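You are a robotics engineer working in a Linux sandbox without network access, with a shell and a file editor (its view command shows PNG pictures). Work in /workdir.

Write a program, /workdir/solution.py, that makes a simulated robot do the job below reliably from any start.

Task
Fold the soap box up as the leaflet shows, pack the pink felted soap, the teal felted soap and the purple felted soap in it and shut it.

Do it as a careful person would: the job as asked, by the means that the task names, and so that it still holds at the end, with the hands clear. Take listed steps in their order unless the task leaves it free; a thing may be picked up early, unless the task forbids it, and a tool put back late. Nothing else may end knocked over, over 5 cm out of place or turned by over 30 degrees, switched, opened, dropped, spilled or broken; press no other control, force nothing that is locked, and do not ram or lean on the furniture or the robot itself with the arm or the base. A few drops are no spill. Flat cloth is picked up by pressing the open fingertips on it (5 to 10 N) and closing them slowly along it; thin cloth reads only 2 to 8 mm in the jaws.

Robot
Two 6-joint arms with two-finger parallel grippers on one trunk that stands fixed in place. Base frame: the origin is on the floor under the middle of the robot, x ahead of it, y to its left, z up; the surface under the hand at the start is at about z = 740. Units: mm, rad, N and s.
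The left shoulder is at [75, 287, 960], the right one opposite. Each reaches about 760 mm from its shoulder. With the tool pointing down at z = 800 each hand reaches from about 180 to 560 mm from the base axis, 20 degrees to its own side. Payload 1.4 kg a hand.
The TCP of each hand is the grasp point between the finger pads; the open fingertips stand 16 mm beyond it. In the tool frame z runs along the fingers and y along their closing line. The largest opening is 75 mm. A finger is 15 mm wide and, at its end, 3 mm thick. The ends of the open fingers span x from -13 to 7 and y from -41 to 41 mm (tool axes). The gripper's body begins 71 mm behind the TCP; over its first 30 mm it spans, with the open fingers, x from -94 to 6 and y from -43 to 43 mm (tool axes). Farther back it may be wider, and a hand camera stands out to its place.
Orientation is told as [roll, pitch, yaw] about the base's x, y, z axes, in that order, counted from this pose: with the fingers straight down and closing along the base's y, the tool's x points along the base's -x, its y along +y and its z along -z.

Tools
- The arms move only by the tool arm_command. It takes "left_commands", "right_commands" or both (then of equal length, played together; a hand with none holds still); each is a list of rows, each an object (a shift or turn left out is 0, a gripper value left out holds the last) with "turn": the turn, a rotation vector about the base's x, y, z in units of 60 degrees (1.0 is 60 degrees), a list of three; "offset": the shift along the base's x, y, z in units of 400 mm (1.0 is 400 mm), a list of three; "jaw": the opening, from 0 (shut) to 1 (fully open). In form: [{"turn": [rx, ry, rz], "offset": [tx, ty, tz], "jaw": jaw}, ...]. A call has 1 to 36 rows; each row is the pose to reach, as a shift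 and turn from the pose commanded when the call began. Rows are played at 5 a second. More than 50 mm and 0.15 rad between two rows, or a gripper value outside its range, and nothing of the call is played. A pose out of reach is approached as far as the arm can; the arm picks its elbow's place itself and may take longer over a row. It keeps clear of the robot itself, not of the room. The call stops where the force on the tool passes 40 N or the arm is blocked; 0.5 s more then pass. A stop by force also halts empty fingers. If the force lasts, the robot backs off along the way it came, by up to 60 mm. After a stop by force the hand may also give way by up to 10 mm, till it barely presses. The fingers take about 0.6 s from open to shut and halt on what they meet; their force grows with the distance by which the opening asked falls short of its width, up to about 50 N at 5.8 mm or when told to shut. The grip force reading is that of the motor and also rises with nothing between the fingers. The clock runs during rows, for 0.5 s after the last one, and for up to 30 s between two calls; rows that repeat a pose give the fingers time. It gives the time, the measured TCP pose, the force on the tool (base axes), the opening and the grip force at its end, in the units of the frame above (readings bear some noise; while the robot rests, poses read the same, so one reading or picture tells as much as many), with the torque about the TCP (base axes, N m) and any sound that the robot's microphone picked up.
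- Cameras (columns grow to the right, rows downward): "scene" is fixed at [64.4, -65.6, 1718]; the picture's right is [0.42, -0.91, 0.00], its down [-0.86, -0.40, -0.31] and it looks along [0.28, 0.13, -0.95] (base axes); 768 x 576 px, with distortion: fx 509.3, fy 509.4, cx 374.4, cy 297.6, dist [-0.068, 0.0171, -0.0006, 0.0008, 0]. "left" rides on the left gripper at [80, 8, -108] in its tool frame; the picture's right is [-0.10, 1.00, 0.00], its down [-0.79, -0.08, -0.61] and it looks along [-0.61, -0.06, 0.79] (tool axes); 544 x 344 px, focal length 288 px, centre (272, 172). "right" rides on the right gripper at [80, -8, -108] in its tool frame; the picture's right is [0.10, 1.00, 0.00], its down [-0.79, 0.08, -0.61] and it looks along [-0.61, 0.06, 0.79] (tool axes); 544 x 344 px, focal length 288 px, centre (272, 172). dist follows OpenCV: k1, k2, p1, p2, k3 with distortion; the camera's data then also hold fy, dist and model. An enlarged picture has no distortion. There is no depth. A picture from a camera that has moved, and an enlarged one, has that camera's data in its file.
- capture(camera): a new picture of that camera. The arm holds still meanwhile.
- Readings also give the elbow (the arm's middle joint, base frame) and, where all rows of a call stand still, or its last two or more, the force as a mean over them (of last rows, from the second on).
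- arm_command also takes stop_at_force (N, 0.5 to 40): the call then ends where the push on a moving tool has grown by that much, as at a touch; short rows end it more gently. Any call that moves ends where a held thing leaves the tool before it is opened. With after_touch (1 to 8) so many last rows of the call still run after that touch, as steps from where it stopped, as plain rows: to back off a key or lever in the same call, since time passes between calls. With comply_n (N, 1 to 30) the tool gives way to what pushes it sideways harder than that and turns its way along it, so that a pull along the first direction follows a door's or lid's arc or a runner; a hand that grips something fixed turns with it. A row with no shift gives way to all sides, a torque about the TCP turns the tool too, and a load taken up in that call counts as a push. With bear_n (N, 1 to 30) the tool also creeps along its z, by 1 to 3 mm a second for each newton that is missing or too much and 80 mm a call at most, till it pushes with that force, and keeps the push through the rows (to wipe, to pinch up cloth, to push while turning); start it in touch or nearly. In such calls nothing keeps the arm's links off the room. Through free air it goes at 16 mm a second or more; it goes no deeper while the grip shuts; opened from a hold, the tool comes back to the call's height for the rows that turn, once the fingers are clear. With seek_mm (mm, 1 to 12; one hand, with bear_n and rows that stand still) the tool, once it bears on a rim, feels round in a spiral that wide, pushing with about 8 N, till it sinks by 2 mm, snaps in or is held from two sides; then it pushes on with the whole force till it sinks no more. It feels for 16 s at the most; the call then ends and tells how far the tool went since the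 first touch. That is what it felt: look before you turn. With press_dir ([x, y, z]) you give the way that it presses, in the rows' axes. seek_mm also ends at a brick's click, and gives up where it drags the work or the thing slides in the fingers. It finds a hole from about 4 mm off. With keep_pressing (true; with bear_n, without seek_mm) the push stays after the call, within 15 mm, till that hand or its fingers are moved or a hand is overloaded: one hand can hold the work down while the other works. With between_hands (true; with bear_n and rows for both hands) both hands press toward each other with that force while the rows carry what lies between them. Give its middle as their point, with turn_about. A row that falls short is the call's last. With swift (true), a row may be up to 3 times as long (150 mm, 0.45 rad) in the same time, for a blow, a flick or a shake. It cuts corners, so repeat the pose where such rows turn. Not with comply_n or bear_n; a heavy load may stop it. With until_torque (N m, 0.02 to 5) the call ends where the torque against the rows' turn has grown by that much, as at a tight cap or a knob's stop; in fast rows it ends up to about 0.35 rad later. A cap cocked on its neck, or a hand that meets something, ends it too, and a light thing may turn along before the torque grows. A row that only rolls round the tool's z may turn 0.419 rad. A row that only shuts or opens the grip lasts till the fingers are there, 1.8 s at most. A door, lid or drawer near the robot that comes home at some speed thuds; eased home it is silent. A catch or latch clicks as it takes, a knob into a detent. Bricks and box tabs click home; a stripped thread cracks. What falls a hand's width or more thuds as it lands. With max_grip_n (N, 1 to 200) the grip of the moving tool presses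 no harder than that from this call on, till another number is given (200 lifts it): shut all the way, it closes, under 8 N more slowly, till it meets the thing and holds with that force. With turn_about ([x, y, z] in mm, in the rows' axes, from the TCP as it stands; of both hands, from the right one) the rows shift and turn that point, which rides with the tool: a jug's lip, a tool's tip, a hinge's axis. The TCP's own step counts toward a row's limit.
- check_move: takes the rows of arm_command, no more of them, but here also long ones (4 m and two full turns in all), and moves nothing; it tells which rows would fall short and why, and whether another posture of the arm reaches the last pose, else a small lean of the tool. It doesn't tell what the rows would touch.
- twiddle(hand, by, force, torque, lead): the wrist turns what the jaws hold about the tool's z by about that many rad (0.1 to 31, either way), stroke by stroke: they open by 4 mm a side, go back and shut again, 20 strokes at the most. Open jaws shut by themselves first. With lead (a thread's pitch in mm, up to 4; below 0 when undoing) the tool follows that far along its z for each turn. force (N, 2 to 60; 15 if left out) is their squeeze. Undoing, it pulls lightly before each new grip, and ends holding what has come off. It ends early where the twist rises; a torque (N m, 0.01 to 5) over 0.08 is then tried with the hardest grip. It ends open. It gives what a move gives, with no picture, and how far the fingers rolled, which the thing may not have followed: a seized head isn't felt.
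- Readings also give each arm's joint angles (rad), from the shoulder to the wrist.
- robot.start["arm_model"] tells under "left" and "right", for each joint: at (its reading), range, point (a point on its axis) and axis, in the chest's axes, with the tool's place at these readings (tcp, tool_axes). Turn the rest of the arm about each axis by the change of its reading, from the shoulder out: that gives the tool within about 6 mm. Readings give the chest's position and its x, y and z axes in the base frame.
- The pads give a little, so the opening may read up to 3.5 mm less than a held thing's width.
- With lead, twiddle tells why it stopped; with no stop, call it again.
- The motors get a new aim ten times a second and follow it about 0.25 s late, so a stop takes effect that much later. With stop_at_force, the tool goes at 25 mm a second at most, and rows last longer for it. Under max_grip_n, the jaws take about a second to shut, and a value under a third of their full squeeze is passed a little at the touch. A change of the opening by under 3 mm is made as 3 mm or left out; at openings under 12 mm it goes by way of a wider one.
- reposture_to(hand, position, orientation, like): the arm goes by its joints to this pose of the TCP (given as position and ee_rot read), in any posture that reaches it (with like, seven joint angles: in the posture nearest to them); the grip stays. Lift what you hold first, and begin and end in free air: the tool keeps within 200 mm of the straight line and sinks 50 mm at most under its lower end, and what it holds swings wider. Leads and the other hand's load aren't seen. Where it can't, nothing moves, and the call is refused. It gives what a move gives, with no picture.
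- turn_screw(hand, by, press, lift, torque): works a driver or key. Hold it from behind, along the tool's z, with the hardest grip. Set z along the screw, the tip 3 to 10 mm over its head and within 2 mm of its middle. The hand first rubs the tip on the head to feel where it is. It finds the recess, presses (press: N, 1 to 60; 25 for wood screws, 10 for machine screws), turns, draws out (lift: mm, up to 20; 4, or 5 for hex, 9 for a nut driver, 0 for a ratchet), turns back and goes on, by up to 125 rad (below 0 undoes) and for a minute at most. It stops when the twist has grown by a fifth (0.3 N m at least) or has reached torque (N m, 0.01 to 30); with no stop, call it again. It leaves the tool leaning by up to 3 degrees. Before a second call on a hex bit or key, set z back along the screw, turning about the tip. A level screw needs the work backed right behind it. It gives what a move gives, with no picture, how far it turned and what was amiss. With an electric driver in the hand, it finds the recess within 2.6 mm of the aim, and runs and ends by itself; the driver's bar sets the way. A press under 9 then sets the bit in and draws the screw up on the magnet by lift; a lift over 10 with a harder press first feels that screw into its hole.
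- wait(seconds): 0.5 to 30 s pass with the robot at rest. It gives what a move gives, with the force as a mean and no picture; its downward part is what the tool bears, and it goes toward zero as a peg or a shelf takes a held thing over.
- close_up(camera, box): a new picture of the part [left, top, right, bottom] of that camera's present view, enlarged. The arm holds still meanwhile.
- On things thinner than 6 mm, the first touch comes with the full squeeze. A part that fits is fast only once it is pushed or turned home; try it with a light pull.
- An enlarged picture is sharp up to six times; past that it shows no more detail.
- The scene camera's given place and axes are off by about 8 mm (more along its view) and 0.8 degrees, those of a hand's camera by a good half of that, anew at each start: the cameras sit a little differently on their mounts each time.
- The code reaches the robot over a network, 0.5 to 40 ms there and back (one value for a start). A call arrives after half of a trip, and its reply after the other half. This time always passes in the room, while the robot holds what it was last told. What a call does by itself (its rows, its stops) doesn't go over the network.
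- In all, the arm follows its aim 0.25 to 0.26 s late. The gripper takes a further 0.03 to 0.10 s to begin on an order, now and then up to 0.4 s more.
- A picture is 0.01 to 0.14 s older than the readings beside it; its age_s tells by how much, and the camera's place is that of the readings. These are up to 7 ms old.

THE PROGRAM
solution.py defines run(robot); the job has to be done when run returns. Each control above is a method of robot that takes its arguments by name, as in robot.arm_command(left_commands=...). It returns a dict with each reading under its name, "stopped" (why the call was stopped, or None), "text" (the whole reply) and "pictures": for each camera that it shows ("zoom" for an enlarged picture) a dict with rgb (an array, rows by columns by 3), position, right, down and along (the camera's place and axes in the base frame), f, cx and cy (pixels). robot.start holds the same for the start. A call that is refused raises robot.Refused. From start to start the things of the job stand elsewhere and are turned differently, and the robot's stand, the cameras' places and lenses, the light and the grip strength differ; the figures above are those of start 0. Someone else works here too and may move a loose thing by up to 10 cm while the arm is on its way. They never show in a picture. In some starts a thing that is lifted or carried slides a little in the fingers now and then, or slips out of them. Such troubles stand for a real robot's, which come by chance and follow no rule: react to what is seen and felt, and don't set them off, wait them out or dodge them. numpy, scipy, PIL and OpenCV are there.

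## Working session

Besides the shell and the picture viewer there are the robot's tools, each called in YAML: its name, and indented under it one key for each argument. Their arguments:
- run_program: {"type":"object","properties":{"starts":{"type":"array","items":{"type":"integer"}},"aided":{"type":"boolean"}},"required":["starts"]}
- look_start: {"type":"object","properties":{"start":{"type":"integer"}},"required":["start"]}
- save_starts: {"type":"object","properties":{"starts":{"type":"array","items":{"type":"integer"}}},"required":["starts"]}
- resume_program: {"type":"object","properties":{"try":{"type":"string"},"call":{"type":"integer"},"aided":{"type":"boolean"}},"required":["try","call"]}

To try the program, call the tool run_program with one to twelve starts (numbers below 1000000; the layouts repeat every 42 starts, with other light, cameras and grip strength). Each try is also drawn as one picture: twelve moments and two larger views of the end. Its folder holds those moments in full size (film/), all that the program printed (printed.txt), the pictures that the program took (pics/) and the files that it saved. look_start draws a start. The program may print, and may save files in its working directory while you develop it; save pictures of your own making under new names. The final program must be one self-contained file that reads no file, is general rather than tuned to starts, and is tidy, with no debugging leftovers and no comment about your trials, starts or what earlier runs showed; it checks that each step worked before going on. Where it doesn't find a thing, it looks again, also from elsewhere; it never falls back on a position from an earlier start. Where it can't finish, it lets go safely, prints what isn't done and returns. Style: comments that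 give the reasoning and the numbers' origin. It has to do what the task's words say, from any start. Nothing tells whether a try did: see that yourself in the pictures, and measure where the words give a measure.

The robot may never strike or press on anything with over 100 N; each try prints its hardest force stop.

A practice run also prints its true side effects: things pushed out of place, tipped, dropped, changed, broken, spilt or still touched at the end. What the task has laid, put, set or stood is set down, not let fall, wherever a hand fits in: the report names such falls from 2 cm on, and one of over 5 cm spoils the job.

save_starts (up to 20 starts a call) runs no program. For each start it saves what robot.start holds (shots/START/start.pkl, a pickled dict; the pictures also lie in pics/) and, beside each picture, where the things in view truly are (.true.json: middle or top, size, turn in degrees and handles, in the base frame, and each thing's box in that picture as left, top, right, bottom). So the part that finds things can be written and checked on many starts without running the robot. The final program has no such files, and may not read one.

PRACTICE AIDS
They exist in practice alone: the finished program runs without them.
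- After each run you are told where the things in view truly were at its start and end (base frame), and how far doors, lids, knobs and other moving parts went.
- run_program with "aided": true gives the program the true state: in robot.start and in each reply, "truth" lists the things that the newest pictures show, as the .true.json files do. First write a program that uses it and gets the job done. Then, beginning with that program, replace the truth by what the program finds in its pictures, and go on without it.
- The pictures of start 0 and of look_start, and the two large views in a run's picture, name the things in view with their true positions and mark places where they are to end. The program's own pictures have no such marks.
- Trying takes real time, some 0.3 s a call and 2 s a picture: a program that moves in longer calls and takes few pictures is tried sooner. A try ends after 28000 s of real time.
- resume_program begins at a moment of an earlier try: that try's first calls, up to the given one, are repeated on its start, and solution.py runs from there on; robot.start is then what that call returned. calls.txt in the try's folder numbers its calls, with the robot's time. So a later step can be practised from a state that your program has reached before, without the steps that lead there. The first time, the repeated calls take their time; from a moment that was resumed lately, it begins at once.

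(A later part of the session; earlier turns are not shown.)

```bash
cd /workdir; cat src/a_geom.py src/d_fold.py
```

```text
import itertools

import cv2
import numpy as np
from scipy.ndimage import gaussian_filter, map_coordinates, maximum_filter1d
from scipy.optimize import least_squares
from scipy.spatial.transform import Rotation

HANDS = ("left", "right")
TABLE = 740.0
EX, EY, EZ = np.eye(3)


class GiveUp(Exception):
    """A step has failed and cannot be repaired."""


def vec(*x):
    return np.array(x, float)


def unit(x):
    return np.asarray(x, float) / np.linalg.norm(x)


def sin(deg):
    return np.sin(np.radians(deg))


def cos(deg):
    return np.cos(np.radians(deg))


def rot(rotvec):
    return cv2.Rodrigues(np.asarray(rotvec, float))[0]


def turn(axis, deg):
    return rot(np.asarray(axis, float) * np.radians(deg))


def rotvec(R):
    return Rotation.from_matrix(R).as_rotvec()


def aim(along, closing):
    """Tool axes for fingers that point `along` and close as near to `closing` as that allows."""
    z = unit(along)
    y = unit(closing - z * (z @ closing))
    return np.c_[np.cross(y, z), y, z]


# ---------------------------------------------------------------- the arms
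# Link lengths and ranges are those of robot.start["arm_model"], without its locked third joint.

SIDE = {"left": -1, "right": 1}
DOWN = np.diag([-1.0, 1, -1])
Q_MIN = vec(-2.583, -1.536, 0.035, -1.536, 0.035, -2.059)
Q_MAX = vec(3.019, 2.059, 3.054, 1.536, 3.107, 2.059)
Q_SQUARE = vec(0, 0, np.pi / 2, np.pi / 2, np.pi / 2, 0)
WRIST_TO_TCP = vec(44, 0, 166.3)


def shoulder(hand):
    return vec(60, -300 * SIDE[hand], 960)


def links(hand, q):
    """Place and axes of the six links; the last is the tool."""
    s, d = SIDE[hand], q - Q_SQUARE
    R1 = rot(EZ * s * d[0])
    R2 = R1 @ rot(EY * d[1])
    R3 = R2 @ rot(EY * d[2])
    R4 = R3 @ rot(EY * d[3])
    R5 = R4 @ rot(-EX * s * d[4])
    R6 = R5 @ rot(-EZ * s * d[5]) @ DOWN
    p1 = shoulder(hand)
    p2 = p1 + R1 @ [20, 0, 0]
    p3 = p2 + R2 @ [0, 0, 264]
    p4 = p3 + R3 @ [245, 0, 60]
    p5 = p4 + R4 @ [0, 0, -74]
    return [(p1, R1), (p2, R2), (p3, R3), (p4, R4), (p5, R5), (p5 + R6 @ WRIST_TO_TCP, R6)]


def forward(hand, q):
    return links(hand, q)[5]


def inverse(hand, p, R):
    """Joint angles (elbow up) for a tool pose, or None beyond the arm's length."""
    s = SIDE[hand]
    w = p - R @ WRIST_TO_TCP - shoulder(hand)
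    swing = np.arctan2(w[1], w[0])
    Q = rot(-EZ * swing) @ R @ DOWN
    pitch = np.arctan2(Q[0, 2], Q[2, 2])
    x = np.hypot(w[0], w[1]) - 20 + 74 * np.sin(pitch)
    z = w[2] + 74 * np.cos(pitch)
    k = (264 ** 2 + x * x + z * z - 245 ** 2 - 60 ** 2) / (2 * 264 * np.hypot(x, z))
    if abs(k) > 1:
        return None
    upper = np.arctan2(x, z) - np.arccos(k)
    fore = np.arctan2(x - 264 * np.sin(upper), z - 264 * np.cos(upper)) - np.arctan2(245, 60)
    lean, roll = np.arcsin(np.clip(-Q[1, 2], -1, 1)), np.arctan2(Q[1, 0], Q[1, 1])
    return Q_SQUARE + [s * swing, upper, fore - upper, pitch - fore, -s * lean, -s * roll]


def joint_room(q):
    """Radians to the nearest end of a joint's range."""
    return -1.0 if q is None else min((q - Q_MIN).min(), (Q_MAX - q).min())


def jacobian(hand, q, point):
    """Motion (mm, rad) of a point that rides with the tool, for each radian of each joint."""
    L, s = links(hand, q), SIDE[hand]
    axes = np.array([s * L[0][1][:, 2], L[1][1][:, 1], L[2][1][:, 1], L[3][1][:, 1],
                     -s * L[4][1][:, 0], -s * L[4][1][:, 2]])
    pivots = np.array([L[i][0] for i in (0, 1, 2, 3, 4, 4)])
    return np.c_[np.cross(axes, point - pivots), axes].T


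# ---------------------------------------------------------------- the blank
# Box frame: origin under the middle of the base, u (x) to the far side wall, v (y) to the lid.
# The outline was measured in enlarged pictures of the flat blank.

CARD = 2.7
HALF = 86.5
WALL = 47.0


def mirrored(outline):
    return [(-u, v) for u, v in outline[::-1]]


def symmetric(half):
    return half + mirrored(half)


# name: parent, a point on the crease, the crease's axis (folding up is positive), outline
PANELS = {
    "base": (None, None, None, symmetric([(HALF, -HALF), (HALF, HALF)])),
    "front": ("base", (0, -HALF), (-1, 0), symmetric([(88, -133.5), (88, -HALF)])),
    "top": ("front", (0, -133.5), (-1, 0), symmetric([(84, -140.5), (84, -133.5)])),
    "inner": ("top", (0, -140.5), (-1, 0),
              symmetric([(31, -185), (32, -188), (63, -188), (64, -185), (80.6, -185), (83.8, -140.5)])),
    "back": ("base", (0, HALF), (1, 0), symmetric([(86, HALF), (86, 133.5)])),
    "lid": ("back", (0, 133.5), (1, 0), symmetric([(82, 133.5), (82, 295.5), (76.5, 297)])),
    "flap": ("lid", (0, 297), (1, 0), symmetric([(76.5, 297), (65.5, 334)])),
}
for _name, _s in (("far", 1), ("near", -1)):
    _own = (lambda outline: outline) if _s > 0 else mirrored
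    PANELS[_name] = ("base", (HALF * _s, 0), (0, -_s),
                     _own([(HALF, -83.2), (133.4, -83.2), (133.4, 83.2), (HALF, 83.2)]))
    PANELS[_name + " front ear"] = (_name, (0, -83.2), (-1, 0), _own(
        [(89.3, -83.2), (89.3, -142.9), (121.4, -142.9), (131.4, -122.5), (131.4, -83.2)]))
    PANELS[_name + " back ear"] = (_name, (0, 83.2), (1, 0), _own(
        [(89.3, 83.2), (131.4, 83.2), (131.4, 117.5), (121, 137.1), (89.3, 137.1)]))
    PANELS[_name + " wing"] = ("lid", (82 * _s, 0), (0, -_s), _own(
        [(82, 138.4), (90.5, 140.4), (99, 146.3), (106.2, 154.6), (112.9, 166), (120.7, 182),
         (120.7, 273.3), (82, 288.5)]))
SLOTS = [[(29, -81.7), (29, -77.7), (66, -77.7), (66, -81.7)]]
SLOTS.append(mirrored(SLOTS[0]))
NAMES = list(PANELS)


def lineage(name):
    """The creases between the base and a panel."""
    return [] if name == "base" else lineage(PANELS[name][0]) + [name]


def inside(outline, x):
    """Which of the points x lie in the polygon."""
    a = np.asarray(outline, float)
    b = np.roll(a, -1, 0)
    u, v = x[:, :1], x[:, 1:2]
    rise = np.where(b[:, 1] == a[:, 1], 1e-9, b[:, 1] - a[:, 1])
    crossed = ((a[:, 1] > v) != (b[:, 1] > v)) & (u < a[:, 0] + (v - a[:, 1]) * (b[:, 0] - a[:, 0]) / rise)
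    return crossed.sum(1) % 2 == 1


class Box:
    """Where the blank lies and how far each crease is folded (degrees)."""

    def __init__(self, xy, yaw, angles=None):
        self.xy, self.yaw = vec(*xy), float(yaw)
        self.angles = dict.fromkeys(NAMES[1:], 0.0) | (angles or {})

    def changed(self, angles=None):
        return Box(self.xy, self.yaw, self.angles | (angles or {}))

    @property
    def R(self):
        return turn(EZ, self.yaw)

    def world(self, x):
        return np.asarray(x, float) @ self.R.T + [*self.xy, TABLE]

    def local(self, x):
        return (np.asarray(x, float) - [*self.xy, TABLE]) @ self.R

    def placed(self):
        """For each panel, the turn and shift that take its flat coordinates into the base frame."""
        out = {"base": (self.R, vec(*self.xy, TABLE))}
        for name in NAMES[1:]:
            parent, point, axis, _ = PANELS[name]
            R, pivot = turn([*axis, 0], self.angles[name]), vec(*point, CARD / 2)
            Rp, tp = out[parent]
            out[name] = Rp @ R, Rp @ (pivot - R @ pivot) + tp
        return out

    def point(self, name, u, v):
        """Box coordinates of the point of a panel that lay at u, v in the flat blank."""
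        R, t = self.placed()[name]
        return self.local(R @ [u, v, CARD / 2] + t)


# ---------------------------------------------------------------- choosing the arms' places

def ease(hand, poses, obstacles, opening=75):
    """How well an arm can take these poses: the least of its margins, each scaled to millimetres."""
    margins, shapes = [], []
    for pose in poses:
        q = pose.joints(hand)
        if joint_room(q) < 0:
            return -1000, None
        loaded = pose.command(hand)
        s = arm_spheres(hand, q, opening)
        # A straight elbow (its reading under 0.4) has neither reach nor stiffness to spare.
        margins += [200 * (min(joint_room(loaded), joint_room(q), q[2] - 0.4) - 0.03),
                    body_room(arm_spheres(hand, loaded, opening)),
                    (s[:-8, 2] - s[:-8, 3]).min() - TABLE, gap(s[:-8], obstacles)]
        shapes.append(s)
    return min(margins), np.vstack(shapes)


class Hinge:
    """Poses astride a crease whose parent lies on the table."""

    def __init__(self, name, along, flip, lean=0):
        _, point, axis, outline = PANELS[name]
        self.name, self.flip, self.lean = name, flip, lean
        self.axis = vec(*axis, 0)
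        self.out = np.cross(EZ, self.axis)
        self.origin = vec(*point, 0) + abs(self.axis) * along
        self.width = ((np.array(outline) - point) @ self.out[:2]).max()

    def pose(self, box, inward, up, roll, opening, press=0, share=0, shove=0):
        """The inner fingertip is `inward` of the crease and the hand rolled that way.

        `share` is the part of the press that the outer fingertip bears.
        """
        R = box.R @ turn(self.axis, roll) @ turn(self.out, self.lean) @ aim(-EZ, self.out * self.flip)
        tip = vec(-7 * np.sign(round(R[2, 0], 1)), -self.flip * opening / 2, TIP)
        aside = vec(0, self.flip * opening * share, 0)
        return Pose(box.world(self.origin - self.out * inward + EZ * up) + R @ aside, R, tip + aside,
                    -EZ * press - box.R @ self.out * shove)
```

```bash
cd /workdir; cat src/c_move.py
```

```text
# ---------------------------------------------------------------- moving

# N m per radian by which a joint falls short of its command, and the degrees that friction eats.
STIFFNESS = vec(76, 76, 76, 9, 9, 9)
FRICTION = np.radians([0.25, 0.6, 0.5, 0.3, 0.25, 0.25])
TIP = 16.0
ANSWER = 0.7
OTHER = dict(zip(HANDS, HANDS[::-1]))
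PARKED = {h: inverse(h, vec(200, -480 * SIDE[h], 1000), turn(EZ, -60 * SIDE[h]) @ DOWN) for h in HANDS}


def beads(a, b, radius, count):
    return [[*(vec(*a) + (vec(*b) - a) * f), radius] for f in np.linspace(0, 1, count)]


def arm_spheres(hand, q, opening=75):
    """Spheres (x, y, z, radius) that fill an arm; the last eight are the fingers."""
    y = opening / 2
    tool = beads([-20, 0, -115], [80, -8 * SIDE[hand], -108], 10, 6)
    tool += [[90, -8 * SIDE[hand], -120, 22], [-80, 0, -110, 20]]
    for x in (-12, -44, -78):
        tool += beads([x, -28, -82], [x, 28, -82], 21, 3) + beads([x, -y - 10, -62], [x, y + 10, -62], 19, 2)
    for k in (-1, 1):
        tool += [[-3, k * (y + 1), 8, 8], [-5, k * (y + 3), -10, 11], [-8, k * (y + 6), -32, 15],
                 [-32, k * (y + 6), -35, 16]]
    shapes = [beads([0, 0, 0], [0, 0, 264], 42, 6),
              beads([0, 0, 0], [50, 0, 60], 48, 2) + beads([60, 0, 60], [215, 0, 60], 36, 5),
              beads([0, 0, 0], [35, 0, 0], 44, 2) + beads([62, 0, -40], [80, 0, -76], 42, 2),
              beads([0, 0, 0], [0, 0, -60], 38, 3), tool]
    return np.vstack([np.c_[np.array(s)[:, :3] @ R.T + p, np.array(s)[:, 3]]
                      for s, (p, R) in zip(shapes, links(hand, q)[1:])])


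def body_room(spheres):
    """Distance of wrist and hand from where the controller stops them before the robot's own body."""
    s = spheres[13:]
    return (s[:, 0] - s[:, 3] - np.where(s[:, 2] - s[:, 3] < 880, 160, 135)).min()


def gap(a, b):
    """Least distance between two sets of spheres."""
    return (np.linalg.norm(a[:, None, :3] - b[None, :, :3], axis=2) - a[:, None, 3] - b[None, :, 3]).min()


def panel_grid(name):
    corners = np.array(PANELS[name][3], float)
    axes = [np.linspace(lo + 0.5, hi - 0.5, int((hi - lo) / 14) + 2) for lo, hi in zip(corners.min(0), corners.max(0))]
    grid = np.array(list(itertools.product(*axes)))
    grid = np.vstack([grid[inside(corners, grid)], corners])
    return np.c_[grid, np.full(len(grid), CARD / 2)]


PANEL_GRIDS = {name: panel_grid(name) for name in NAMES}


def card_points(box, names=NAMES):
    placed = box.placed()
    return np.vstack([PANEL_GRIDS[n] @ placed[n][0].T + placed[n][1] for n in names])


def card_spheres(box, names=NAMES):
    """The raised parts of the card, as small spheres."""
    x = card_points(box, names)
    x = x[x[:, 2] > TABLE + 6]
    return np.c_[x, np.full(len(x), 2.0)]


class Pose:
    """The tool point `at` lies at x, with tool axes R, and pushes with `force`; all in the base frame."""

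    def __init__(self, x, R, at=(0, 0, TIP), force=(0, 0, 0)):
        self.x, self.R, self.at, self.force = vec(*x), R, vec(*at), vec(*force)

    def shifted(self, by, force=(0, 0, 0)):
        return Pose(self.x + by, self.R, self.at, force)

    def pushing(self, force):
        return Pose(self.x, self.R, self.at, force)

    def toward(self, other, f):
        start = self.x + self.R @ (other.at - self.at)
        return Pose(start + (other.x - start) * f, rot(rotvec(other.R @ self.R.T) * f) @ self.R, other.at,
                    self.force + (other.force - self.force) * f)

    def joints(self, hand):
        return inverse(hand, self.x - self.R @ self.at, self.R)

    def command(self, hand):
        """The joints are springs: aiming past the pose by torque over stiffness gives the force."""
        q = self.joints(hand)
        if q is None:
            raise GiveUp("a pose is out of reach")
        return q + jacobian(hand, q, self.x)[:3].T @ self.force / 1000 / STIFFNESS


class Rig:
    """The robot, moved in true places: the belief's joint offsets are taken out of every command."""

    def __init__(self, robot):
        self.robot, self.reading, self.belief = robot, robot.start, Belief()
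        self.fixtures, self.holder = np.array([[2000.0, 0, 0, 1]]), None
        self.scene = View(robot.start["pictures"]["scene"], "scene")
        self.jaw = {h: self.opening(h) for h in HANDS}
        self.sent, self.aimed, self.lead, self.goal = {}, {}, {}, {}
        self.resume(PARKED)

    def resume(self, joints=None):
        """Rows count from the last command, which a stop replaces: an absolute move makes it known again."""
        for h in HANDS:
            q = self.read_joints(h) if joints is None else joints[h]
            p, R = self.sent[h] = forward(h, q)
            self.reading = self.robot.reposture_to(
                hand=h, position=p.tolist(), orientation=Rotation.from_matrix(R @ DOWN).as_euler("xyz").tolist(),
                like=np.insert(q, 2, 0).tolist())
            self.aimed[h], self.lead[h] = q + self.belief.offsets(h), np.zeros(6)
            self.goal[h] = Pose(*forward(h, self.aimed[h]), at=(0, 0, 0))
        self.holder = None

    def read_joints(self, hand):
        return np.array(self.reading[hand + "_joint angles"])[[0, 1, 3, 4, 5, 6]]

    def flex(self, hand):
        """Under load the links give by a further 8 % of what the motors give, which no reading shows."""
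        return 0.08 * (self.read_joints(hand) + self.belief.offsets(hand) - self.aimed[hand])

    def joints(self, hand):
        return self.read_joints(hand) + self.belief.offsets(hand) + self.flex(hand)

    def pose(self, hand, at=(0, 0, TIP)):
        p, R = forward(hand, self.joints(hand))
        return Pose(p + R @ at, R, at)

    def opening(self, hand):
        return self.reading[hand + "_gripper_width"]

    def look(self, camera):
        picture = self.robot.capture(camera=camera)["pictures"][camera]
        return View(picture, camera, self.read_joints(camera), self.flex(camera))

    def overview(self, points=None):
        """The scene camera's picture, enlarged round these points (else round the card)."""
        if points is None:
            points = card_points(self.belief.box)
        self.scene.correct(self.belief.state)
        px = self.scene.project(points)
        box = np.clip([px.min(0) - 18, px.max(0) + 18], 0, self.scene.tan.shape[::-1]).astype(int)
        return View(self.robot.close_up(camera="scene", box=box.ravel().tolist())["pictures"]["zoom"], "scene")

    def play(self, paths, jaws=None, **options):
        """Plays rows of true joint angles; False if a force stopped them."""
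        poses = {}
        for h, path in paths.items():
            poses[h] = []
            for q in path:
                # A joint stays behind by its friction, so the command leads by that much.
                self.lead[h] = self.lead[h] + np.clip(2 * (q - self.aimed[h]), np.minimum(-FRICTION - self.lead[h], 0),
                                                      np.maximum(FRICTION - self.lead[h], 0))
                self.aimed[h] = q
                poses[h].append(forward(h, q + self.lead[h] - self.belief.offsets(h)))
        for i in range(0, max(map(len, poses.values())), 36):
            rows = {}
            for h, path in poses.items():
                p0, R0 = self.sent[h]
                rows[h + "_commands"] = [
                    {"offset": ((p - p0) / 400).tolist(), "turn": (rotvec(R @ R0.T) / (np.pi / 3)).tolist()}
                    | ({"jaw": jaws[h][i + k] / 75} if jaws and h in jaws else {})
                    for k, (p, R) in enumerate(path[i:i + 36])]
                self.sent[h] = path[i:i + 36][-1]
            self.reading = self.robot.arm_command(**rows, **options)
            if "out of reach" in self.reading["text"]:
                raise GiveUp("a row fell short")
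            if self.reading["stopped"]:
                self.resume()
                return False
        return True

    def move(self, hand, *poses, speed=12, rate=4, jaw=None, **options):
        """Straight moves through the poses, at most `speed` mm and `rate` degrees a row.

        If the other hand holds the card down, it answers every level push with the opposite one.
        """
        steps = []
        for pose in poses:
            start = self.goal[hand]
            (p0, R0), (p1, R1) = forward(hand, start.command(hand)), forward(hand, pose.command(hand))
            turned = np.degrees(np.linalg.norm(rotvec(R1 @ R0.T)))
            count = int(max(np.linalg.norm(p1 - p0) / speed, turned / rate)) + 1
            steps += [start.toward(pose, (k + 1) / count) for k in range(count)]
            self.goal[hand] = pose
        paths, jaws = {hand: [step.command(hand) for step in steps]}, None
        if self.holder == OTHER[hand]:
            hold = self.goal[self.holder]
            paths[self.holder] = [hold.pushing(hold.force - step.force * [1, 1, 0] * ANSWER).command(self.holder)
                                  for step in steps]
        if jaw is not None:
            jaws, self.jaw[hand] = {hand: np.linspace(self.jaw[hand], jaw, len(steps) + 1)[1:]}, jaw
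        return self.play(paths, jaws, **options)

    def grip(self, hand, opening, force=200, rows=4):
        self.jaw[hand] = opening
        self.play({hand: [self.aimed[hand]] * rows}, {hand: [opening] * rows}, max_grip_n=force)
        return self.opening(hand)

    def settle(self, hand, within=0.8):
        """In free air: adds to the command what the joints have fallen short by."""
        goal = self.goal[hand]
        for _ in range(4):
            if np.linalg.norm(self.pose(hand, goal.at).x - goal.x) < within:
                return
            short = self.aimed[hand] - self.joints(hand)
            self.lead[hand] = np.clip(self.lead[hand] + short, -3 * FRICTION, 3 * FRICTION)
            self.play({hand: [self.aimed[hand]]})

    def clearance(self, hand, q, obstacles, opening=75):
        """Distance of an arm from the table, the robot's trunk and the obstacles."""
        s = arm_spheres(hand, q, opening)
        low = s[13:][s[13:, 2] - s[13:, 3] < 900]
        trunk = (low[:, 0] - low[:, 3]).min() - 130 if len(low) else 100
        return min((s[:, 2] - s[:, 3]).min() - TABLE, trunk, gap(s, obstacles))

    def obstacles(self, hand, names=NAMES):
        other = OTHER[hand]
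        arm = arm_spheres(other, self.joints(other), self.opening(other)) + [0, 0, 0, 12]
        return np.vstack([self.fixtures, card_spheres(self.belief.box, names), arm])

    def travel(self, hand, target):
        """Goes by the joints to a pose or joint angles, round whatever is in the way."""
        start = self.joints(hand)
        end = target.joints(hand) if isinstance(target, Pose) else target
        if joint_room(end) < 0:
            raise GiveUp("a pose is out of reach")
        obstacles = self.obstacles(hand)
        opening = max(self.opening(hand), 30)
        ends = [self.clearance(hand, q, obstacles, opening) for q in (start, end)]

        def free(a, b):
            for q in np.linspace(a, b, int(abs(b - a).max() / 0.05) + 2)[1:-1]:
                # 20 mm of room, less only close to an end that has less.
                need = min(20, *(room - 3 + 50 * abs(q - e).max() for room, e in zip(ends, (start, end))))
                if self.clearance(hand, q, obstacles, opening) < need:
                    return False
            return True

        def raised(q, by):
            p, R = forward(hand, q)
            return inverse(hand, p + by, R)

        def routes():
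            yield []
            for height in (40, 90, 150):
                yield [raised(start, EZ * height), raised(end, EZ * height)]
            dice = np.random.default_rng(0)
            for k in range(300):
                up = [raised(q, EZ * dice.uniform(10, 120) - forward(hand, q)[1][:, 2] * dice.uniform(0, 60))
                      for q in (start, end)]
                middle = PARKED[hand] if k % 8 == 0 else (start + end) / 2 + dice.normal(0, 0.35, 6) - [0, 0.3, 0, 0, 0, 0]
                yield [up[0], middle, up[1]]

        for route in routes():
            stops = [start, *route, end]
            if min(map(joint_room, stops[1:])) >= 0 and all(map(free, stops, stops[1:])):
                break
        else:
            raise GiveUp("no free way for the " + hand + " arm")
        path = []
        for a, b in zip([self.aimed[hand], *route], stops[1:]):
            # Rows of 40 mm and 0.11 rad at the most, inside the controller's 50 mm and 0.15 rad.
            fine = [forward(hand, q) for q in np.linspace(a, b, 11)]
            longest = max(max(np.linalg.norm(p1 - p0) / 40, np.linalg.norm(rotvec(R1 @ R0.T)) / 0.11)
                          for (p0, R0), (p1, R1) in zip(fine, fine[1:]))
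            path += list(np.linspace(a, b, int(10 * longest) + 2)[1:])
        self.goal[hand] = target if isinstance(target, Pose) else Pose(*forward(hand, end), at=(0, 0, 0))
        if not self.play({hand: path + [end]}):
            raise GiveUp("the " + hand + " arm met something on its way")
```

```bash
cd /workdir; cat src/b_see.py
```

```text
# ---------------------------------------------------------------- seeing the card

def edge_samples(step=3.0):
    """Points along the panels' borders: panel, place, outward normal and, on a crease, its name."""
    rows = []
    for name, outline in [(n, PANELS[n][3]) for n in NAMES] + [("base", s) for s in SLOTS]:
        corners = np.array(outline, float)
        for a, b in zip(corners, np.roll(corners, -1, 0)):
            length = np.linalg.norm(b - a)
            along = (b - a) / length
            normal = vec(along[1], -along[0])
            for s in np.arange(2, length - 1.9, step):
                x = a + along * s
                met = [n for n in NAMES if outline not in SLOTS and inside(PANELS[n][3], (x + normal * 0.4)[None])[0]]
                crease = 0 if not met else NAMES.index(name if PANELS[name][0] == met[0] else met[0])
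                rows.append([NAMES.index(name), *x, *normal, crease])
    rows = np.array(rows)
    return rows[:, 0].astype(int), rows[:, 1:3], rows[:, 3:5], rows[:, 5].astype(int)


EDGE_PANEL, EDGE_AT, EDGE_OUT, EDGE_CREASE = edge_samples()
MOVES_WITH = {n: np.array([n in lineage(m) for m in NAMES]) for n in NAMES[1:]}


# The unknowns: the box's x, y and yaw; for each arm six joint offsets and its camera's shift and
# turn on the mount; the same shift and turn for the scene camera.
ERRORS = {"left": slice(3, 15), "right": slice(15, 27), "scene": slice(27, 33)}
UNKNOWNS = 33


class View:
    """A picture and its camera: "scene", or a hand's with the joint readings q."""

    def __init__(self, picture, camera, q=None, flex=0):
        self.camera, self.q = camera, None if q is None else q + flex
        self.rgb = np.asarray(picture["rgb"], np.float32)
        self.focal = vec(picture["f"], picture.get("fy", picture["f"]))
        self.centre = vec(picture["cx"], picture["cy"])
        self.dist = picture.get("dist")
        u, _, vt = np.linalg.svd(np.array([picture["right"], picture["down"], picture["along"]], float).T)
        self.p, self.R = vec(*picture["position"]), u @ vt
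        p, R = (np.zeros(3), np.eye(3)) if q is None else forward(camera, q)
        self.mount = R.T @ (self.p - p), R.T @ self.R
        smooth = gaussian_filter(self.rgb, (0.7, 0.7, 0))
        # Red less green is above zero on card and below on the table, in light and in shade.
        self.tan = smooth[..., 0] - smooth[..., 1]
        self.light = smooth[..., 0] + smooth[..., 1] + 8

    def correct(self, state, jitter=np.zeros(6)):
        """Puts the camera where the known errors have it; returns how it moves with each of them."""
        errors = state[ERRORS[self.camera]]
        p, R = (np.zeros(3), np.eye(3)) if self.q is None else forward(self.camera, self.q + errors[:6])
        self.p = p + R @ (self.mount[0] + errors[-6:-3]) + jitter[:3]
        self.R = rot(jitter[3:]) @ R @ rot(errors[-3:]) @ self.mount[1]
        on_mount = np.kron(np.eye(2), R)
        return on_mount if self.q is None else np.c_[jacobian(self.camera, self.q, self.p), on_mount]

    def project(self, x):
        c = (x - self.p) @ self.R
        n = c[..., :2] / np.maximum(c[..., 2:], 10)
        if self.dist is not None:
            k1, k2, p1, p2, k3 = self.dist
            a, b = n[..., 0], n[..., 1]
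            r = np.minimum(a * a + b * b, 1.5)
            gain = 1 + k1 * r + k2 * r * r + k3 * r ** 3
            n = np.stack([a * gain + 2 * p1 * a * b + p2 * (r + 2 * a * a),
                          b * gain + p1 * (r + 2 * b * b) + 2 * p2 * a * b], -1)
        return self.centre + self.focal * n

    def sample(self, image, px):
        return map_coordinates(image, [px[..., 1], px[..., 0]], order=1, cval=np.nan)


def visible_edges(box, view, only=None):
    """The card's contour in a view: panel, place, pixel, outward normal and whether card lies behind."""
    placed = box.placed()
    eye = view.p
    R = np.array([placed[n][0] for n in NAMES])[EDGE_PANEL]
    t = np.array([placed[n][1] for n in NAMES])[EDGE_PANEL]
    face = R[:, :, 2]
    x = np.einsum("nij,nj->ni", R[:, :, :2], EDGE_AT) + face * CARD / 2 + t
    out = np.einsum("nij,nj->ni", R[:, :, :2], EDGE_OUT)
    # A crease only makes a contour once it is well folded.
    fold = vec(90, *(box.angles[n] for n in NAMES[1:]))[EDGE_CREASE]
    keep = (fold > 40) & (True if only is None else only[EDGE_PANEL])
    panel, x, out, face, cut = EDGE_PANEL[keep], x[keep], out[keep], face[keep], EDGE_CREASE[keep] == 0
    # Of the two corners of a cut, the contour is the one that stands out as seen from the camera.
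    facing = np.sign(((eye - x) * face).sum(1))
    open_cut = ((eye - x) * out).sum(1) > 0
    x = x + face * (facing * np.where(open_cut, -0.6, 1) * CARD / 2)[:, None]
    px = view.project(x)
    along = np.cross(face, out)
    tangent = view.project(x + along) - px
    normal = tangent[:, ::-1] * [1, -1] / (np.linalg.norm(tangent, axis=1)[:, None] + 1e-9)
    outward = ((view.project(x + out) - px) * normal).sum(1)
    normal *= np.sign(outward)[:, None]
    # Follow the ray just outside the contour: card before it hides it, card behind it backs it.
    aside = np.cross(along, x - eye)
    aside *= (np.sign((aside * out).sum(1)) / np.linalg.norm(aside, axis=1))[:, None]
    ray = x + aside * np.where(cut, 1.2, 2.5)[:, None] - eye
    reach = np.linalg.norm(ray, axis=1)
    hidden, backed = np.zeros((2, len(x)), bool)
    for i, name in enumerate(NAMES):
        Rn, tn = placed[name]
        e, d = (eye - tn) @ Rn, ray @ Rn
        s = (CARD / 2 - e[2]) / (d[:, 2] + 1e-9)
        hit = e[:2] + d[:, :2] * s[:, None]
        met = inside(PANELS[name][3], hit) & (s > 0) & (panel != i)
        if name == "base":
            met &= ~inside(SLOTS[0], hit) & ~inside(SLOTS[1], hit)
        hidden |= met & ((s - 1) * reach < 4)
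        backed |= met
    h, w = view.tan.shape
    ok = ~hidden & (px > 3).all(1) & (px < [w - 4, h - 4]).all(1) & ((x - eye) @ view.R[:, 2] > 40)
    return panel[ok], x[ok], px[ok], normal[ok], backed[ok]


def edge_strength(view, px, normal, backed, reach):
    """How much like the card's contour the picture is, in half pixels along each normal (0 to 1)."""
    offsets = np.arange(-reach - 2, reach + 2.01, 0.5)
    line = px[:, None] + normal[:, None] * offsets[:, None]
    tan, light = view.sample(view.tan, line), view.sample(view.light, line)
    hue = tan / light
    own, other = hue[:, :-8], hue[:, 8:]
    on_table = (tan[:, 2:-6] - tan[:, 6:-2]) / light[:, :-8] / 0.10 * (own > 0.03) * (other < -0.025)
    on_card = abs(np.log(light[:, 2:-6] / light[:, 6:-2])) / 0.25 * (own > 0.04) * (other > 0.04)
    return offsets[4:-4], np.nan_to_num(np.where(backed[:, None], on_card, on_table))


def match_edges(box, view, reach, only=None):
    """Contour points and how far outward (px) the picture has them."""
    panel, x, px, normal, backed = visible_edges(box, view, only)
    offsets, strength = edge_strength(view, px, normal, backed, reach)
    rows = np.arange(len(px))
    k = (strength * (1 - 0.4 * abs(offsets) / reach))[:, 1:-1].argmax(1) + 1
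    a, b, c = strength[rows, k - 1], strength[rows, k], strength[rows, k + 1]
    shift = offsets[k] + 0.5 * np.clip((a - c) / (2 * np.minimum(a - 2 * b + c, -1e-6)), -1, 1)
    ok = b > 0.3
    return panel[ok], x[ok], px[ok], normal[ok], shift[ok], backed[ok]


def agreement(box, views, only=None, reach=1.5):
    """Number of contour points that the pictures bear out, and of those that should show."""
    found = total = 0
    for view in views:
        _, _, px, normal, backed = visible_edges(box, view, only)
        if len(px):
            strength = edge_strength(view, px, normal, backed, reach)[1].max(1)
            found += (np.minimum(strength / 0.6, 1) * np.where(backed, 0.6, 1)).sum()
            total += np.where(backed, 0.6, 1).sum()
    return found, total


def finger_tips(view):
    """Pixels of the two open fingertips: the tops of the dark shapes that rise into the picture."""
    tips = []
    for left, right in ((150, 255), (290, 395)):
        light = view.light[95:215, left:right]
        dark = (light < 0.55 * np.percentile(light, 85)) & (abs(view.tan[95:215, left:right]) < 0.07 * light + 3)
        count, labels = cv2.connectedComponents(cv2.morphologyEx(dark.astype(np.uint8), cv2.MORPH_OPEN, np.ones((3, 3))))
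        finger = labels == np.bincount(labels[-1], dark[-1], count)[1:].argmax() + 1 if count > 1 else dark
        rows, columns = np.nonzero(finger)
        if not len(rows):
            return None
        top = rows <= rows.min() + 2
        column = columns[top].mean()
        # The end is where the brightness is half way from the finger's to the background's.
        down = np.arange(rows.min() - 4, rows.min() + 4.01, 0.1) + 95
        profile = view.sample(view.light, np.c_[down * 0 + column + left, down])
        tips.append([column + left, down[np.argmax(profile < (profile[0] + profile[-1]) / 2)]])
    return np.array(tips)


class Belief:
    """A Kalman filter of the unknowns, and the creases' angles."""

    def __init__(self):
        arm = np.r_[np.radians([1, 1.5, 2, 2.5, 2, 2.5]), 4.5, 3.5, 4.5, np.radians([0.5] * 3)]
        self.state = np.zeros(UNKNOWNS)
        self.cov = np.diag(np.r_[10, 10, 0.05, arm, arm, [9] * 3, np.radians([0.9] * 3)] ** 2)
        self.angles = dict.fromkeys(NAMES[1:], 0.0)

    @property
    def box(self):
        return Box(self.state[:2], np.degrees(self.state[2]), self.angles)

    def put(self, box):
        self.state[:3], self.angles = [*box.xy, np.radians(box.yaw)], dict(box.angles)

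    def copy(self):
        other = Belief()
        other.state, other.cov, other.angles = self.state.copy(), self.cov.copy(), dict(self.angles)
        return other

    def loosen(self, mm, deg):
        """The box may have moved by about this much."""
        self.cov[:3, :3] += np.diag(vec(mm, mm, np.radians(deg)) ** 2)

    def offsets(self, hand):
        return self.state[ERRORS[hand]][:6]

    def learn_mount(self, view, tips):
        """The fingertips' pixels tell how the camera really sits on the hand."""
        part = np.arange(UNKNOWNS)[ERRORS[view.camera]][6:]

        def pixels(state):
            view.correct(state)
            p, R = forward(view.camera, view.q + state[ERRORS[view.camera]][:6])
            return view.project(vec([6, -39, 15.3], [6, 39, 15.3]) @ R.T + p).ravel()

        J = np.zeros((4, UNKNOWNS))
        start = self.state.copy()
        for _ in range(3):
            now = pixels(self.state)
            for i in part:
                J[:, i] = (pixels(self.state + np.eye(UNKNOWNS)[i] * 1e-3) - now) / 1e-3
            gain = self.cov @ J.T @ np.linalg.inv(J @ self.cov @ J.T + np.eye(4) * 0.5 ** 2)
            self.state = start + gain @ (tips.ravel() - now + J @ (self.state - start))
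        self.cov -= gain @ J @ self.cov

    def fitted(self, views, folds=None, reaches=(10, 6, 4, 3, 3), jitter=1.0, only=None):
        """The belief after fitting the card's contour in the views.

        `folds` tells for some creases by how many degrees they may be off. Each view may be off by
        a further `jitter` mm and 0.15 degrees as many times: the play that joint offsets leave.
        """
        folds = folds or {}
        first = UNKNOWNS + len(folds)
        size = first + 6 * len(views)
        prior = np.zeros((size, size))
        prior[:UNKNOWNS, :UNKNOWNS] = np.linalg.inv(self.cov)
        play = np.tile(np.repeat([jitter, np.radians(0.15) * jitter], 3), len(views))
        prior[UNKNOWNS:, UNKNOWNS:] = np.diag(np.r_[np.radians(list(folds.values())), play] ** -2)
        change, new = np.zeros(size), self.copy()
        for reach in reaches:
            box = new.box
            placed = box.placed()
            J, shifts, trust = [], [], []
            for i, view in enumerate(views):
                own = slice(first + 6 * i, first + 6 * i + 6)
                moves = view.correct(new.state, change[own])
                panel, x, px, normal, shift, backed = match_edges(box, view, reach, only)
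                g = np.stack([((view.project(x + e) - px) * normal).sum(1) for e in (EX, EY, EZ)], 1)
                rows = np.zeros((len(x), size))
                rows[:, :2], rows[:, 2] = g[:, :2], np.cross(x - placed["base"][1], g)[:, 2]
                for j, name in enumerate(folds):
                    R, t = placed[name]
                    pivot, axis = R @ [*PANELS[name][1], CARD / 2] + t, R @ [*PANELS[name][2], 0]
                    rows[:, UNKNOWNS + j] = np.cross(x - pivot, g) @ axis * MOVES_WITH[name][panel]
                rows[:, own] = -np.c_[g, np.cross(x - view.p, g)]
                rows[:, ERRORS[view.camera]] = rows[:, own] @ moves
                J.append(rows)
                shifts.append(shift)
                # Neighbouring points err together: each counts as good to 1.5 px, card on card to 3 px.
                trust.append(np.where(backed, 3.0, 1.5) ** -2)
            J, shifts, trust = np.vstack(J), np.concatenate(shifts), np.concatenate(trust)
            step = np.zeros(size)
            for scale in np.geomspace(reach, max(reach / 6, 1), 8):
                weight = trust / (1 + ((shifts - J @ step) / scale) ** 2) ** 2
                information = J.T @ (J * weight[:, None]) + prior
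                step = np.linalg.solve(information, J.T @ (weight * shifts) - prior @ change)
            change += step
            new.state = self.state + change[:UNKNOWNS]
            for name, angle in zip(folds, change[UNKNOWNS:first]):
                new.angles[name] = self.angles[name] + np.degrees(angle)
        for i, view in enumerate(views):
            view.correct(new.state, change[first + 6 * i:first + 6 * i + 6])
        new.cov = np.linalg.inv(information)[:UNKNOWNS, :UNKNOWNS]
        return new

    def shifted_to_fit(self, views, only, mm, deg):
        """The belief with the box at the best of a grid of places, judged by the panels `only`."""
        steps = [np.linspace(-k, k, n) for k, n in ((mm, 25), (mm, 25), (np.radians(deg), 11))]
        grid = np.array(list(itertools.product(*steps)))
        score, box = -2 * ((grid / grid.max(0)) ** 2).sum(1), self.box
        for view in views:
            view.correct(self.state)
            _, x, px, normal, backed = visible_edges(box, view, only)
            if len(x):
                g = np.stack([((view.project(x + e) - px) * normal).sum(1) for e in (EX, EY, EZ)], 1)
                shift = grid @ np.c_[g[:, :2], np.cross(x - box.world([0, 0, 0]), g)[:, 2]].T
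                reach = int(min(abs(shift).max(), 70)) + 1
                strength = maximum_filter1d(np.minimum(edge_strength(view, px, normal, backed, reach)[1], 0.6), 9)
                k = np.clip(np.rint(2 * (shift + reach)).astype(int), 0, 4 * reach)
                score += strength[np.arange(len(x)), k] @ np.where(backed, 0.4, 1)
        new = self.copy()
        new.state[:3] += grid[score.argmax()]
        return new

    def best_angle(self, views, name, low, high):
        """The angle of a crease that the views bear out best."""
        def merit(angle):
            found, total = agreement(self.box.changed({name: angle}), views, MOVES_WITH[name], 2.0)
            return found - 0.3 * total

        for view in views:
            view.correct(self.state)
        return max(np.arange(low, high + 0.1, 3), key=merit)

    def followed(self, views, ranges, mm=20, deg=5):
        """The belief after the box has moved a little and the creases in `ranges` (low, high) have changed."""
        still = ~np.any([MOVES_WITH[name] for name in ranges] + [np.zeros(len(NAMES), bool)], 0)
        new = self.shifted_to_fit(views, still, mm, deg)
        new.loosen(mm / 3, deg / 3)
        if ranges:
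            rough = new.fitted(views, reaches=(6, 4, 3), only=still)
            for name, (low, high) in ranges.items():
                new.angles[name] = rough.angles[name] = rough.best_angle(views, name, low, high)
            new.state[:3] = rough.state[:3]
        return new.fitted(views, dict.fromkeys(ranges, 4), reaches=(6, 4, 3, 3))
```

```bash
cd /workdir; cat dev.py e22.py e19.py; cat last.sh mont.py build.py
```

```text
from core import *
import core,pickle
np.set_printoptions(precision=1,suppress=True,linewidth=200)
from card import NAMES as _N
TN={'soap box '+v:k.replace('F',' front ear').replace('B',' back ear').replace('W',' wing') for k,v in _N.items()}
LOG=None
def log(*a):
    global LOG
    if LOG is None: LOG=open('log.txt','w')
    print(*[round(x,1) if isinstance(x,float) else x for x in a],file=LOG,flush=True)
class Spy:
    """logs odd texts, counts calls, keeps truth"""
    def __init__(s,r,n=0): s._r=r;s.n=n;s.start=r.start;s.T={};s.Refused=r.Refused;s.note(r.start)
    def note(s,d):
        s.new={t['name']:t for t in d.get('truth',[])};s.T.update(s.new)
    def __getattr__(s,k):
        def f(**kw):
            d=getattr(s._r,k)(**kw);s.n+=1
            if k in('capture','close_up'): s.note(d)
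            else:
                x=[l[:260] for l in d['text'].split('\n') if not l.startswith(('left_','right_','chest','t:','stops so far','left joints allow','right joints allow'))]
                if x and k=='arm_command': log('  TEXT',s.n,x)
            return d
        return f
def truth(rig,tag='',cam='scene'):
    if cam: v=rig.overview() if cam=='scene' else rig.look(cam)
    T=rig.robot.T;b=T.get('soap box',{})
    a={TN[k]:t['now'] for k,t in T.items() if k in TN}
    log(rig.robot.n,tag,b.get('centre'),b.get('yaw'),b.get('tilt'),{k:x for k,x in a.items() if abs(x)>.9})
    return a
def keep(rig,name):
    d={k:v for k,v in rig.__dict__.items() if k!='robot'};d['reading']={k:v for k,v in rig.reading.items() if k!='pictures'}
    pickle.dump((d,rig.robot.n),open(name+'.pkl','wb'));log('KEEP',name,'call',rig.robot.n)
def restore(robot,path):
    d,n=pickle.load(open('/workdir/runs/'+path+'.pkl','rb'));rig=Rig.__new__(Rig);rig.holder=None;rig.__dict__.update(d);rig.robot=Spy(robot,n);return rig
def overlay(box,view,name,s=2):
    im=cv2.resize(view.rgb.astype(np.uint8),None,fx=s,fy=s,interpolation=cv2.INTER_CUBIC)
    _,_,px,_,backed=visible_edges(box,view)
    for p,b in zip(px,backed): cv2.circle(im,tuple(int(round(x)) for x in (p+.5)*s-.5),1,(0,80,255) if b else (255,0,0),-1)
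    cv2.imwrite(name+'.png',im[...,::-1])
def boot(robot):
    rig=Rig(Spy(robot));T=rig.robot.T['soap box'];rig.belief.put(Box(T['centre'][:2],T['yaw']))
    rig.fixtures=np.array([[T['centre'][0]+260,y,z,20] for y in range(-100,500,30) for z in range(750,1050,30)],float)
    return rig
def calibrate(rig,h,n=3):
    box=rig.belief.box;rng=np.random.default_rng(2);ob=rig.obstacles(h);C=[]
    for i in range(600):
        el=rng.uniform(0,40);az=rng.uniform(0,360);ro=rng.uniform(0,360)
        R=aim([sin(el)*cos(az),sin(el)*sin(az),-cos(el)],vec(cos(ro),sin(ro),0));a=R@[-.61,0,.79]
        if a[2]>-.75: continue
        P=Pose(box.world([0,0,0])-a*300,R,at=(80,0,-108));q=P.joints(h)
        if joint_room(q)>.15 and rig.clearance(h,q,ob)>40: C.append((q,P))
    C.sort(key=lambda c:c[0][5]*SIDE[h]);C=[C[int(f*(len(C)-1))] for f in np.linspace(.03,.97,n)]
    for i,(q,P) in enumerate(C):
        rig.travel(h,P);log('err',np.degrees(rig.aimed[h]-rig.joints(h)).round(2).tolist(),np.degrees(rig.lead[h]).round(2).tolist());v=rig.look(h)
        if i==0: rig.belief.learn_mount(v,finger_tips(v))
        rig.belief=rig.belief.fitted([v],reaches=(24,16,10,6,4,3,3));log(h,np.round(agreement(rig.belief.box,[v])),np.degrees(rig.belief.offsets(h)),rig.belief.box.xy)
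_sv=[0]
def see(rig,cams,ranges={},tag='',**kw):
    vs=[rig.overview() if c=='scene' else rig.look(c) for c in cams];pri=rig.belief
    rig.belief=pri.followed(vs,ranges,**kw);_sv[0]+=1
    for v in vs: overlay(rig.belief.box,v,f'o{_sv[0]:02d}{v.camera[0]}_{tag}')
    truth(rig,tag,None);log('   seen',rig.belief.box.xy,rig.belief.box.yaw,{k:round(float(rig.belief.angles[k]),1) for k in ranges},np.round(agreement(rig.belief.box,vs)))

def calib(rig):
    v=rig.overview();rig.belief=rig.belief.followed([v],{},30,4);log('scene',v.tan.shape,v.focal,np.round(agreement(rig.belief.box,[v])),rig.belief.state[27:])
    for h in HANDS: calibrate(rig,h);rig.travel(h,PARKED[h])
import sys,time;sys.path.insert(0,'/workdir')
from dev import *
from e19 import tips,choose
def hover(rig,h,c,rng={},tag=''):
    rig.travel(h,c.pose(rig.belief.box,30,110,-3,75));rig.grip(h,75,rows=1) if rig.opening(h)<70 else 0;see(rig,['scene',h],rng,tag)
def leave(rig,h,c,w):
    rig.grip(h,w,rows=3);p=rig.pose(h);rig.move(h,p,speed=15);rig.move(h,p.shifted(-p.R[:,2]*30+EZ*25))
def prise(rig,h,c,F=16,L=2,r=25):
    B=rig.belief.box;w=c.width+17
    rig.move(h,c.pose(B,10,9,-3,w),speed=10,jaw=w,max_grip_n=200);rig.settle(h)
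    rig.move(h,c.pose(B,10,1.5,-3,w,0,.15),c.pose(B,10,1.5,-3,w,4,.15),c.pose(B,10,1.5,-3,w,F,.15,L),speed=4);log(' pressed',tips(rig,h,c),rig.reading[h+'_contact_force'])
    w=c.width-1;rig.grip(h,w,rows=3);log(' clamp',w,tips(rig,h,c))
    ok=rig.move(h,c.pose(B,2,1.5,r,w+3,F,0,L),rate=1.5,speed=8);log(' rolled',tips(rig,h,c),rig.reading[h+'_contact_force']);truth(rig,'',h)
    if ok: rig.move(h,c.pose(B,2,1.5,r-15,w+3,F/3),c.pose(B,2,3,r-15,w+3),rate=4)
    leave(rig,h,c,w+14)
def ride(rig,h,c,r):
    B=rig.belief.box;a0=B.angles[c.name];W=c.width;hh=W*sin(a0)+1;w=min(W*cos(a0)+17,75)
    rig.move(h,c.pose(B,10,9,-3,w),speed=10,jaw=w,max_grip_n=200);rig.settle(h)
    rig.move(h,c.pose(B,10,1.5,-3,w,0),c.pose(B,10,1.5,-3,w,10),speed=4);log(' pressed',tips(rig,h,c))
    poses=[];jaws=[];z=2;x=0
    for w in np.arange(W*cos(a0),0,-3.1):
        phi=np.degrees(np.arctan2(hh,w))
        if phi<50:
            rho=max(W-np.hypot(hh,w),0);x,z=rho*cos(phi),rho*sin(phi)+2
            k=x/w
        else: x=k*w
        P=c.pose(B,1.4*sin(phi)-x,z,-3,w,np.interp(phi,[10,30],[11,4]));poses+=[P.command(h)]*2;jaws+=[max(w-3,0)]*2
    rig.goal[h]=P;rig.jaw[h]=0
    ok=rig.play({h:poses+poses[-1:]*3},{h:jaws+[0]*3});log(' rode',z,tips(rig,h,c));truth(rig,'',h)
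    if ok and rig.opening(h)<8:
        z=tips(rig,h,c)[1]
        arc=lambda t,f:c.pose(B,z*sin(t)+1.4*cos(t),z*cos(t),t,2.5,f)
        ok=rig.move(h,*[arc(t,2.5) for t in np.linspace(0,r,5)],rate=4);log(' over',tips(rig,h,c));rig.robot.wait(seconds=9);truth(rig,'',h)
        if ok: rig.move(h,*[arc(t,1) for t in np.linspace(r,.6*(90+r)-90,4)],rate=5)
        leave(rig,h,c,24)
    else: leave(rig,h,c,W+5)
def fold(rig,name,alongs,goal=135):
    for k in range(7):
        a0=rig.belief.box.angles[name]
        if a0>.6*goal-6: return
        if a0<2.5: h,c,r=choose(rig,name,alongs,(lambda c,b,r:[c.pose(b,10,1,-3,64,16,.15,2),c.pose(b,2,1,r,50,16,0,2),c.pose(b,30,110,-3,75)],[(25,0)]))
        else: h,c,r=choose(rig,name,alongs,(lambda c,b,r:[c.pose(b,10,2,-3,64,10),c.pose(b,20*sin(r),20*cos(r),r,0),c.pose(b,30,110,-3,75)],[(r,r) for r in range(goal-90,20,-5)]),(0,20,-20))
        if k==0 or (h,c.flip,c.lean,*c.origin)!=last: rig.travel(OTHER[h],PARKED[OTHER[h]]);hover(rig,h,c)
        last=(h,c.flip,c.lean,*c.origin)
        prise(rig,h,c) if a0<2.5 else ride(rig,h,c,r)
        hover(rig,h,c,{name:(0,110)},'after')
def run(robot):
    rig=boot(robot);calib(rig);keep(rig,'cal')
    for name in('near','far'):
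        fold(rig,name,(0,-40,40));keep(rig,name)
import sys,time;sys.path.insert(0,'/workdir')
from dev import *
def tips(rig,h,c):
    w=rig.opening(h);o=[]
    for k in(-1,1):
        x=rig.belief.box.local(rig.pose(h,(0,k*c.flip*w/2,TIP)).x)-c.origin;o+=[-x@c.out,x[2]]
    return np.array(o+[w,rig.reading[h+'_gripper_force']])
F=22;L=5
def choose(rig,name,alongs,keys,leans=(0,)):
    box=rig.belief.box;ob=np.vstack([rig.fixtures,card_spheres(box,[n for n in NAMES if name not in lineage(n)])]);best=(-1e9,)
    for h,al,fl,le in itertools.product(HANDS,alongs,(1,-1),leans):
        c=Hinge(name,al,fl,le)
        for r,bonus in keys[1]:
            e=ease(h,keys[0](c,box,r),ob)[0]
            if e>0:
                sc=min(e,15)+bonus-abs(le)/10-abs(al-alongs[0])/30
                if sc>best[0]: best=(sc,h,c,r,e)
                break
    log('choose',name,best[1],best[2].origin,best[2].flip,best[2].lean,best[3:]);return best[1:4]
def ratchet(rig,name,alongs):
    B=lambda:rig.belief.box
    h,c,r=choose(rig,name,alongs,(lambda c,b,r:[c.pose(b,14,1,-3,68,F,.15,L),c.pose(b,6,1,r,50,F,0,L),c.pose(b,14,60,-3,68)],[(r,r) for r in(40,35,30,25)]))
    rig.travel(OTHER[h],PARKED[OTHER[h]]);rig.travel(h,c.pose(B(),14,60,-3,75));see(rig,[h],tag='hover')
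    for k in range(5):
        a0=B().angles[name]
        if a0>29: break
        edge=c.width*cos(a0);d0=12 if a0<3 else 18;dl=d0+3;w=min(edge+dl+7,75)
        rig.move(h,c.pose(B(),dl,9,-3,w),speed=8,jaw=w,max_grip_n=200);rig.settle(h)
        rig.move(h,c.pose(B(),dl,1.5,-3,w,0,.15),c.pose(B(),dl,1.5,-3,w,4,.15),c.pose(B(),dl,1.5,-3,w,F,.15,L),speed=4);log(' pressed',tips(rig,h,c))
        w=edge+d0-4;rig.grip(h,w,rows=3);log(' clamp',w,tips(rig,h,c))
        ok=rig.move(h,c.pose(B(),d0,1.5,3,w+3,F,0,L),speed=6);w-=4
        if ok:
            rig.grip(h,w,rows=2);log(' clamp',w,tips(rig,h,c))
            w1=w-3.1 if a0<3 else c.width*cos(a0+r*.3)+6-5
            ok=rig.move(h,c.pose(B(),6,1.5,r,w1+3,F,0,L),rate=2,speed=8,jaw=w1);log(' rolled',w1,tips(rig,h,c));truth(rig,'',h)
        if not ok:
            rig.grip(h,70);rig.move(h,rig.pose(h).shifted(EZ*15));rig.move(h,c.pose(B(),14,60,-3,75),jaw=75);see(rig,[h],{name:(0,60)},'after');continue
        rig.robot.wait(seconds=4)
        rig.move(h,c.pose(B(),6,1.5,r-20,w1+3,F/2),rate=4);rig.move(h,c.pose(B(),6,3,r-20,w1+3),speed=12);rig.move(h,c.pose(B(),8,6,r-22,68),jaw=68)
        rig.move(h,c.pose(B(),14,60,-3,75),jaw=75);see(rig,[h],{name:(0,60)},'after')
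def overfold(rig,name,alongs,goal):
    B=lambda:rig.belief.box
    h,c,r=choose(rig,name,alongs,(lambda c,b,r:[c.pose(b,10,5,-5,60),c.pose(b,0,5,r,0),c.pose(b,14,60,-3,68)],[(r,r) for r in range(goal-90,30,-5)]),(0,20,-20,40,-40))
    rig.travel(OTHER[h],PARKED[OTHER[h]]);rig.travel(h,c.pose(B(),14,60,-3,75));see(rig,[h],tag='hover')
    w=c.width*cos(B().angles[name])+18
    rig.move(h,c.pose(B(),10,9,-5,w),speed=8,jaw=w);rig.settle(h)
    rig.move(h,c.pose(B(),6,3,-5,w,3),speed=3)
    rig.move(h,c.pose(B(),2,4,-5,14,3),jaw=14,speed=2,max_grip_n=200);log(' closing',tips(rig,h,c))
    rig.move(h,c.pose(B(),1.5,4,-2,2,3),jaw=0);log(' pinch',tips(rig,h,c));truth(rig,'',h)
    rig.move(h,c.pose(B(),0,6,r,2,2),rate=4);log(' over',tips(rig,h,c));rig.robot.wait(seconds=9);truth(rig,'',h)
    rig.move(h,c.pose(B(),1.5,9,.6*(90+r)-90,2),rate=5);rig.grip(h,26);rig.move(h,c.pose(B(),13,65,.6*(90+r)-90,26));rig.move(h,c.pose(B(),14,70,-3,75),jaw=75);see(rig,[h],{name:(30,110)},'after')
def run(robot):
    rig=restore(robot,'019_start25/cal')
    for name in('near','far'):
        ratchet(rig,name,(0,-40,40));keep(rig,name+'30');overfold(rig,name,(0,-40,40),135);keep(rig,name)
#!/bin/bash
cd /workdir; d=$(ls -d runs/* | sort -t/ -k2 -n | tail -1); echo $d; cat $d/log.txt | cut -c1-${1:-230}; tail -15 $d/printed.txt | cut -c1-300
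import sys,glob,os,numpy as np,cv2
from PIL import Image
# mont.py pattern [cols] [width] [run]
runs=sorted(glob.glob('/workdir/runs/*'),key=lambda d:int(os.path.basename(d).split('_')[0]))
d=runs[-1] if len(sys.argv)<5 else [r for r in runs if os.path.basename(r).startswith(sys.argv[4])][0]
f=[]
for p in sys.argv[1].split(','): f+=sorted(glob.glob(d+'/'+p))
cols=int(sys.argv[2]) if len(sys.argv)>2 else 3;w=int(sys.argv[3]) if len(sys.argv)>3 else 500
I=[]
for x in f:
    a=np.array(Image.open(x).convert('RGB'));a=cv2.resize(a,(w,int(w*a.shape[0]/a.shape[1])),interpolation=cv2.INTER_AREA)
    cv2.putText(a,os.path.basename(x)[:-4],(4,14),0,.5,(255,255,0),1);I.append(a)
h=max(a.shape[0] for a in I);I=[np.pad(a,((0,h-a.shape[0]),(0,0),(0,0))) for a in I]
while len(I)%cols:I.append(I[0]*0)
Image.fromarray(np.vstack([np.hstack(I[i:i+cols]) for i in range(0,len(I),cols)])).save('/workdir/tmp/a.png');print(len(f))
import glob
src=''.join(open(f).read() for f in sorted(glob.glob('/workdir/src/[a-z]_*.py')))
open('/workdir/core.py','w').write(src)
```

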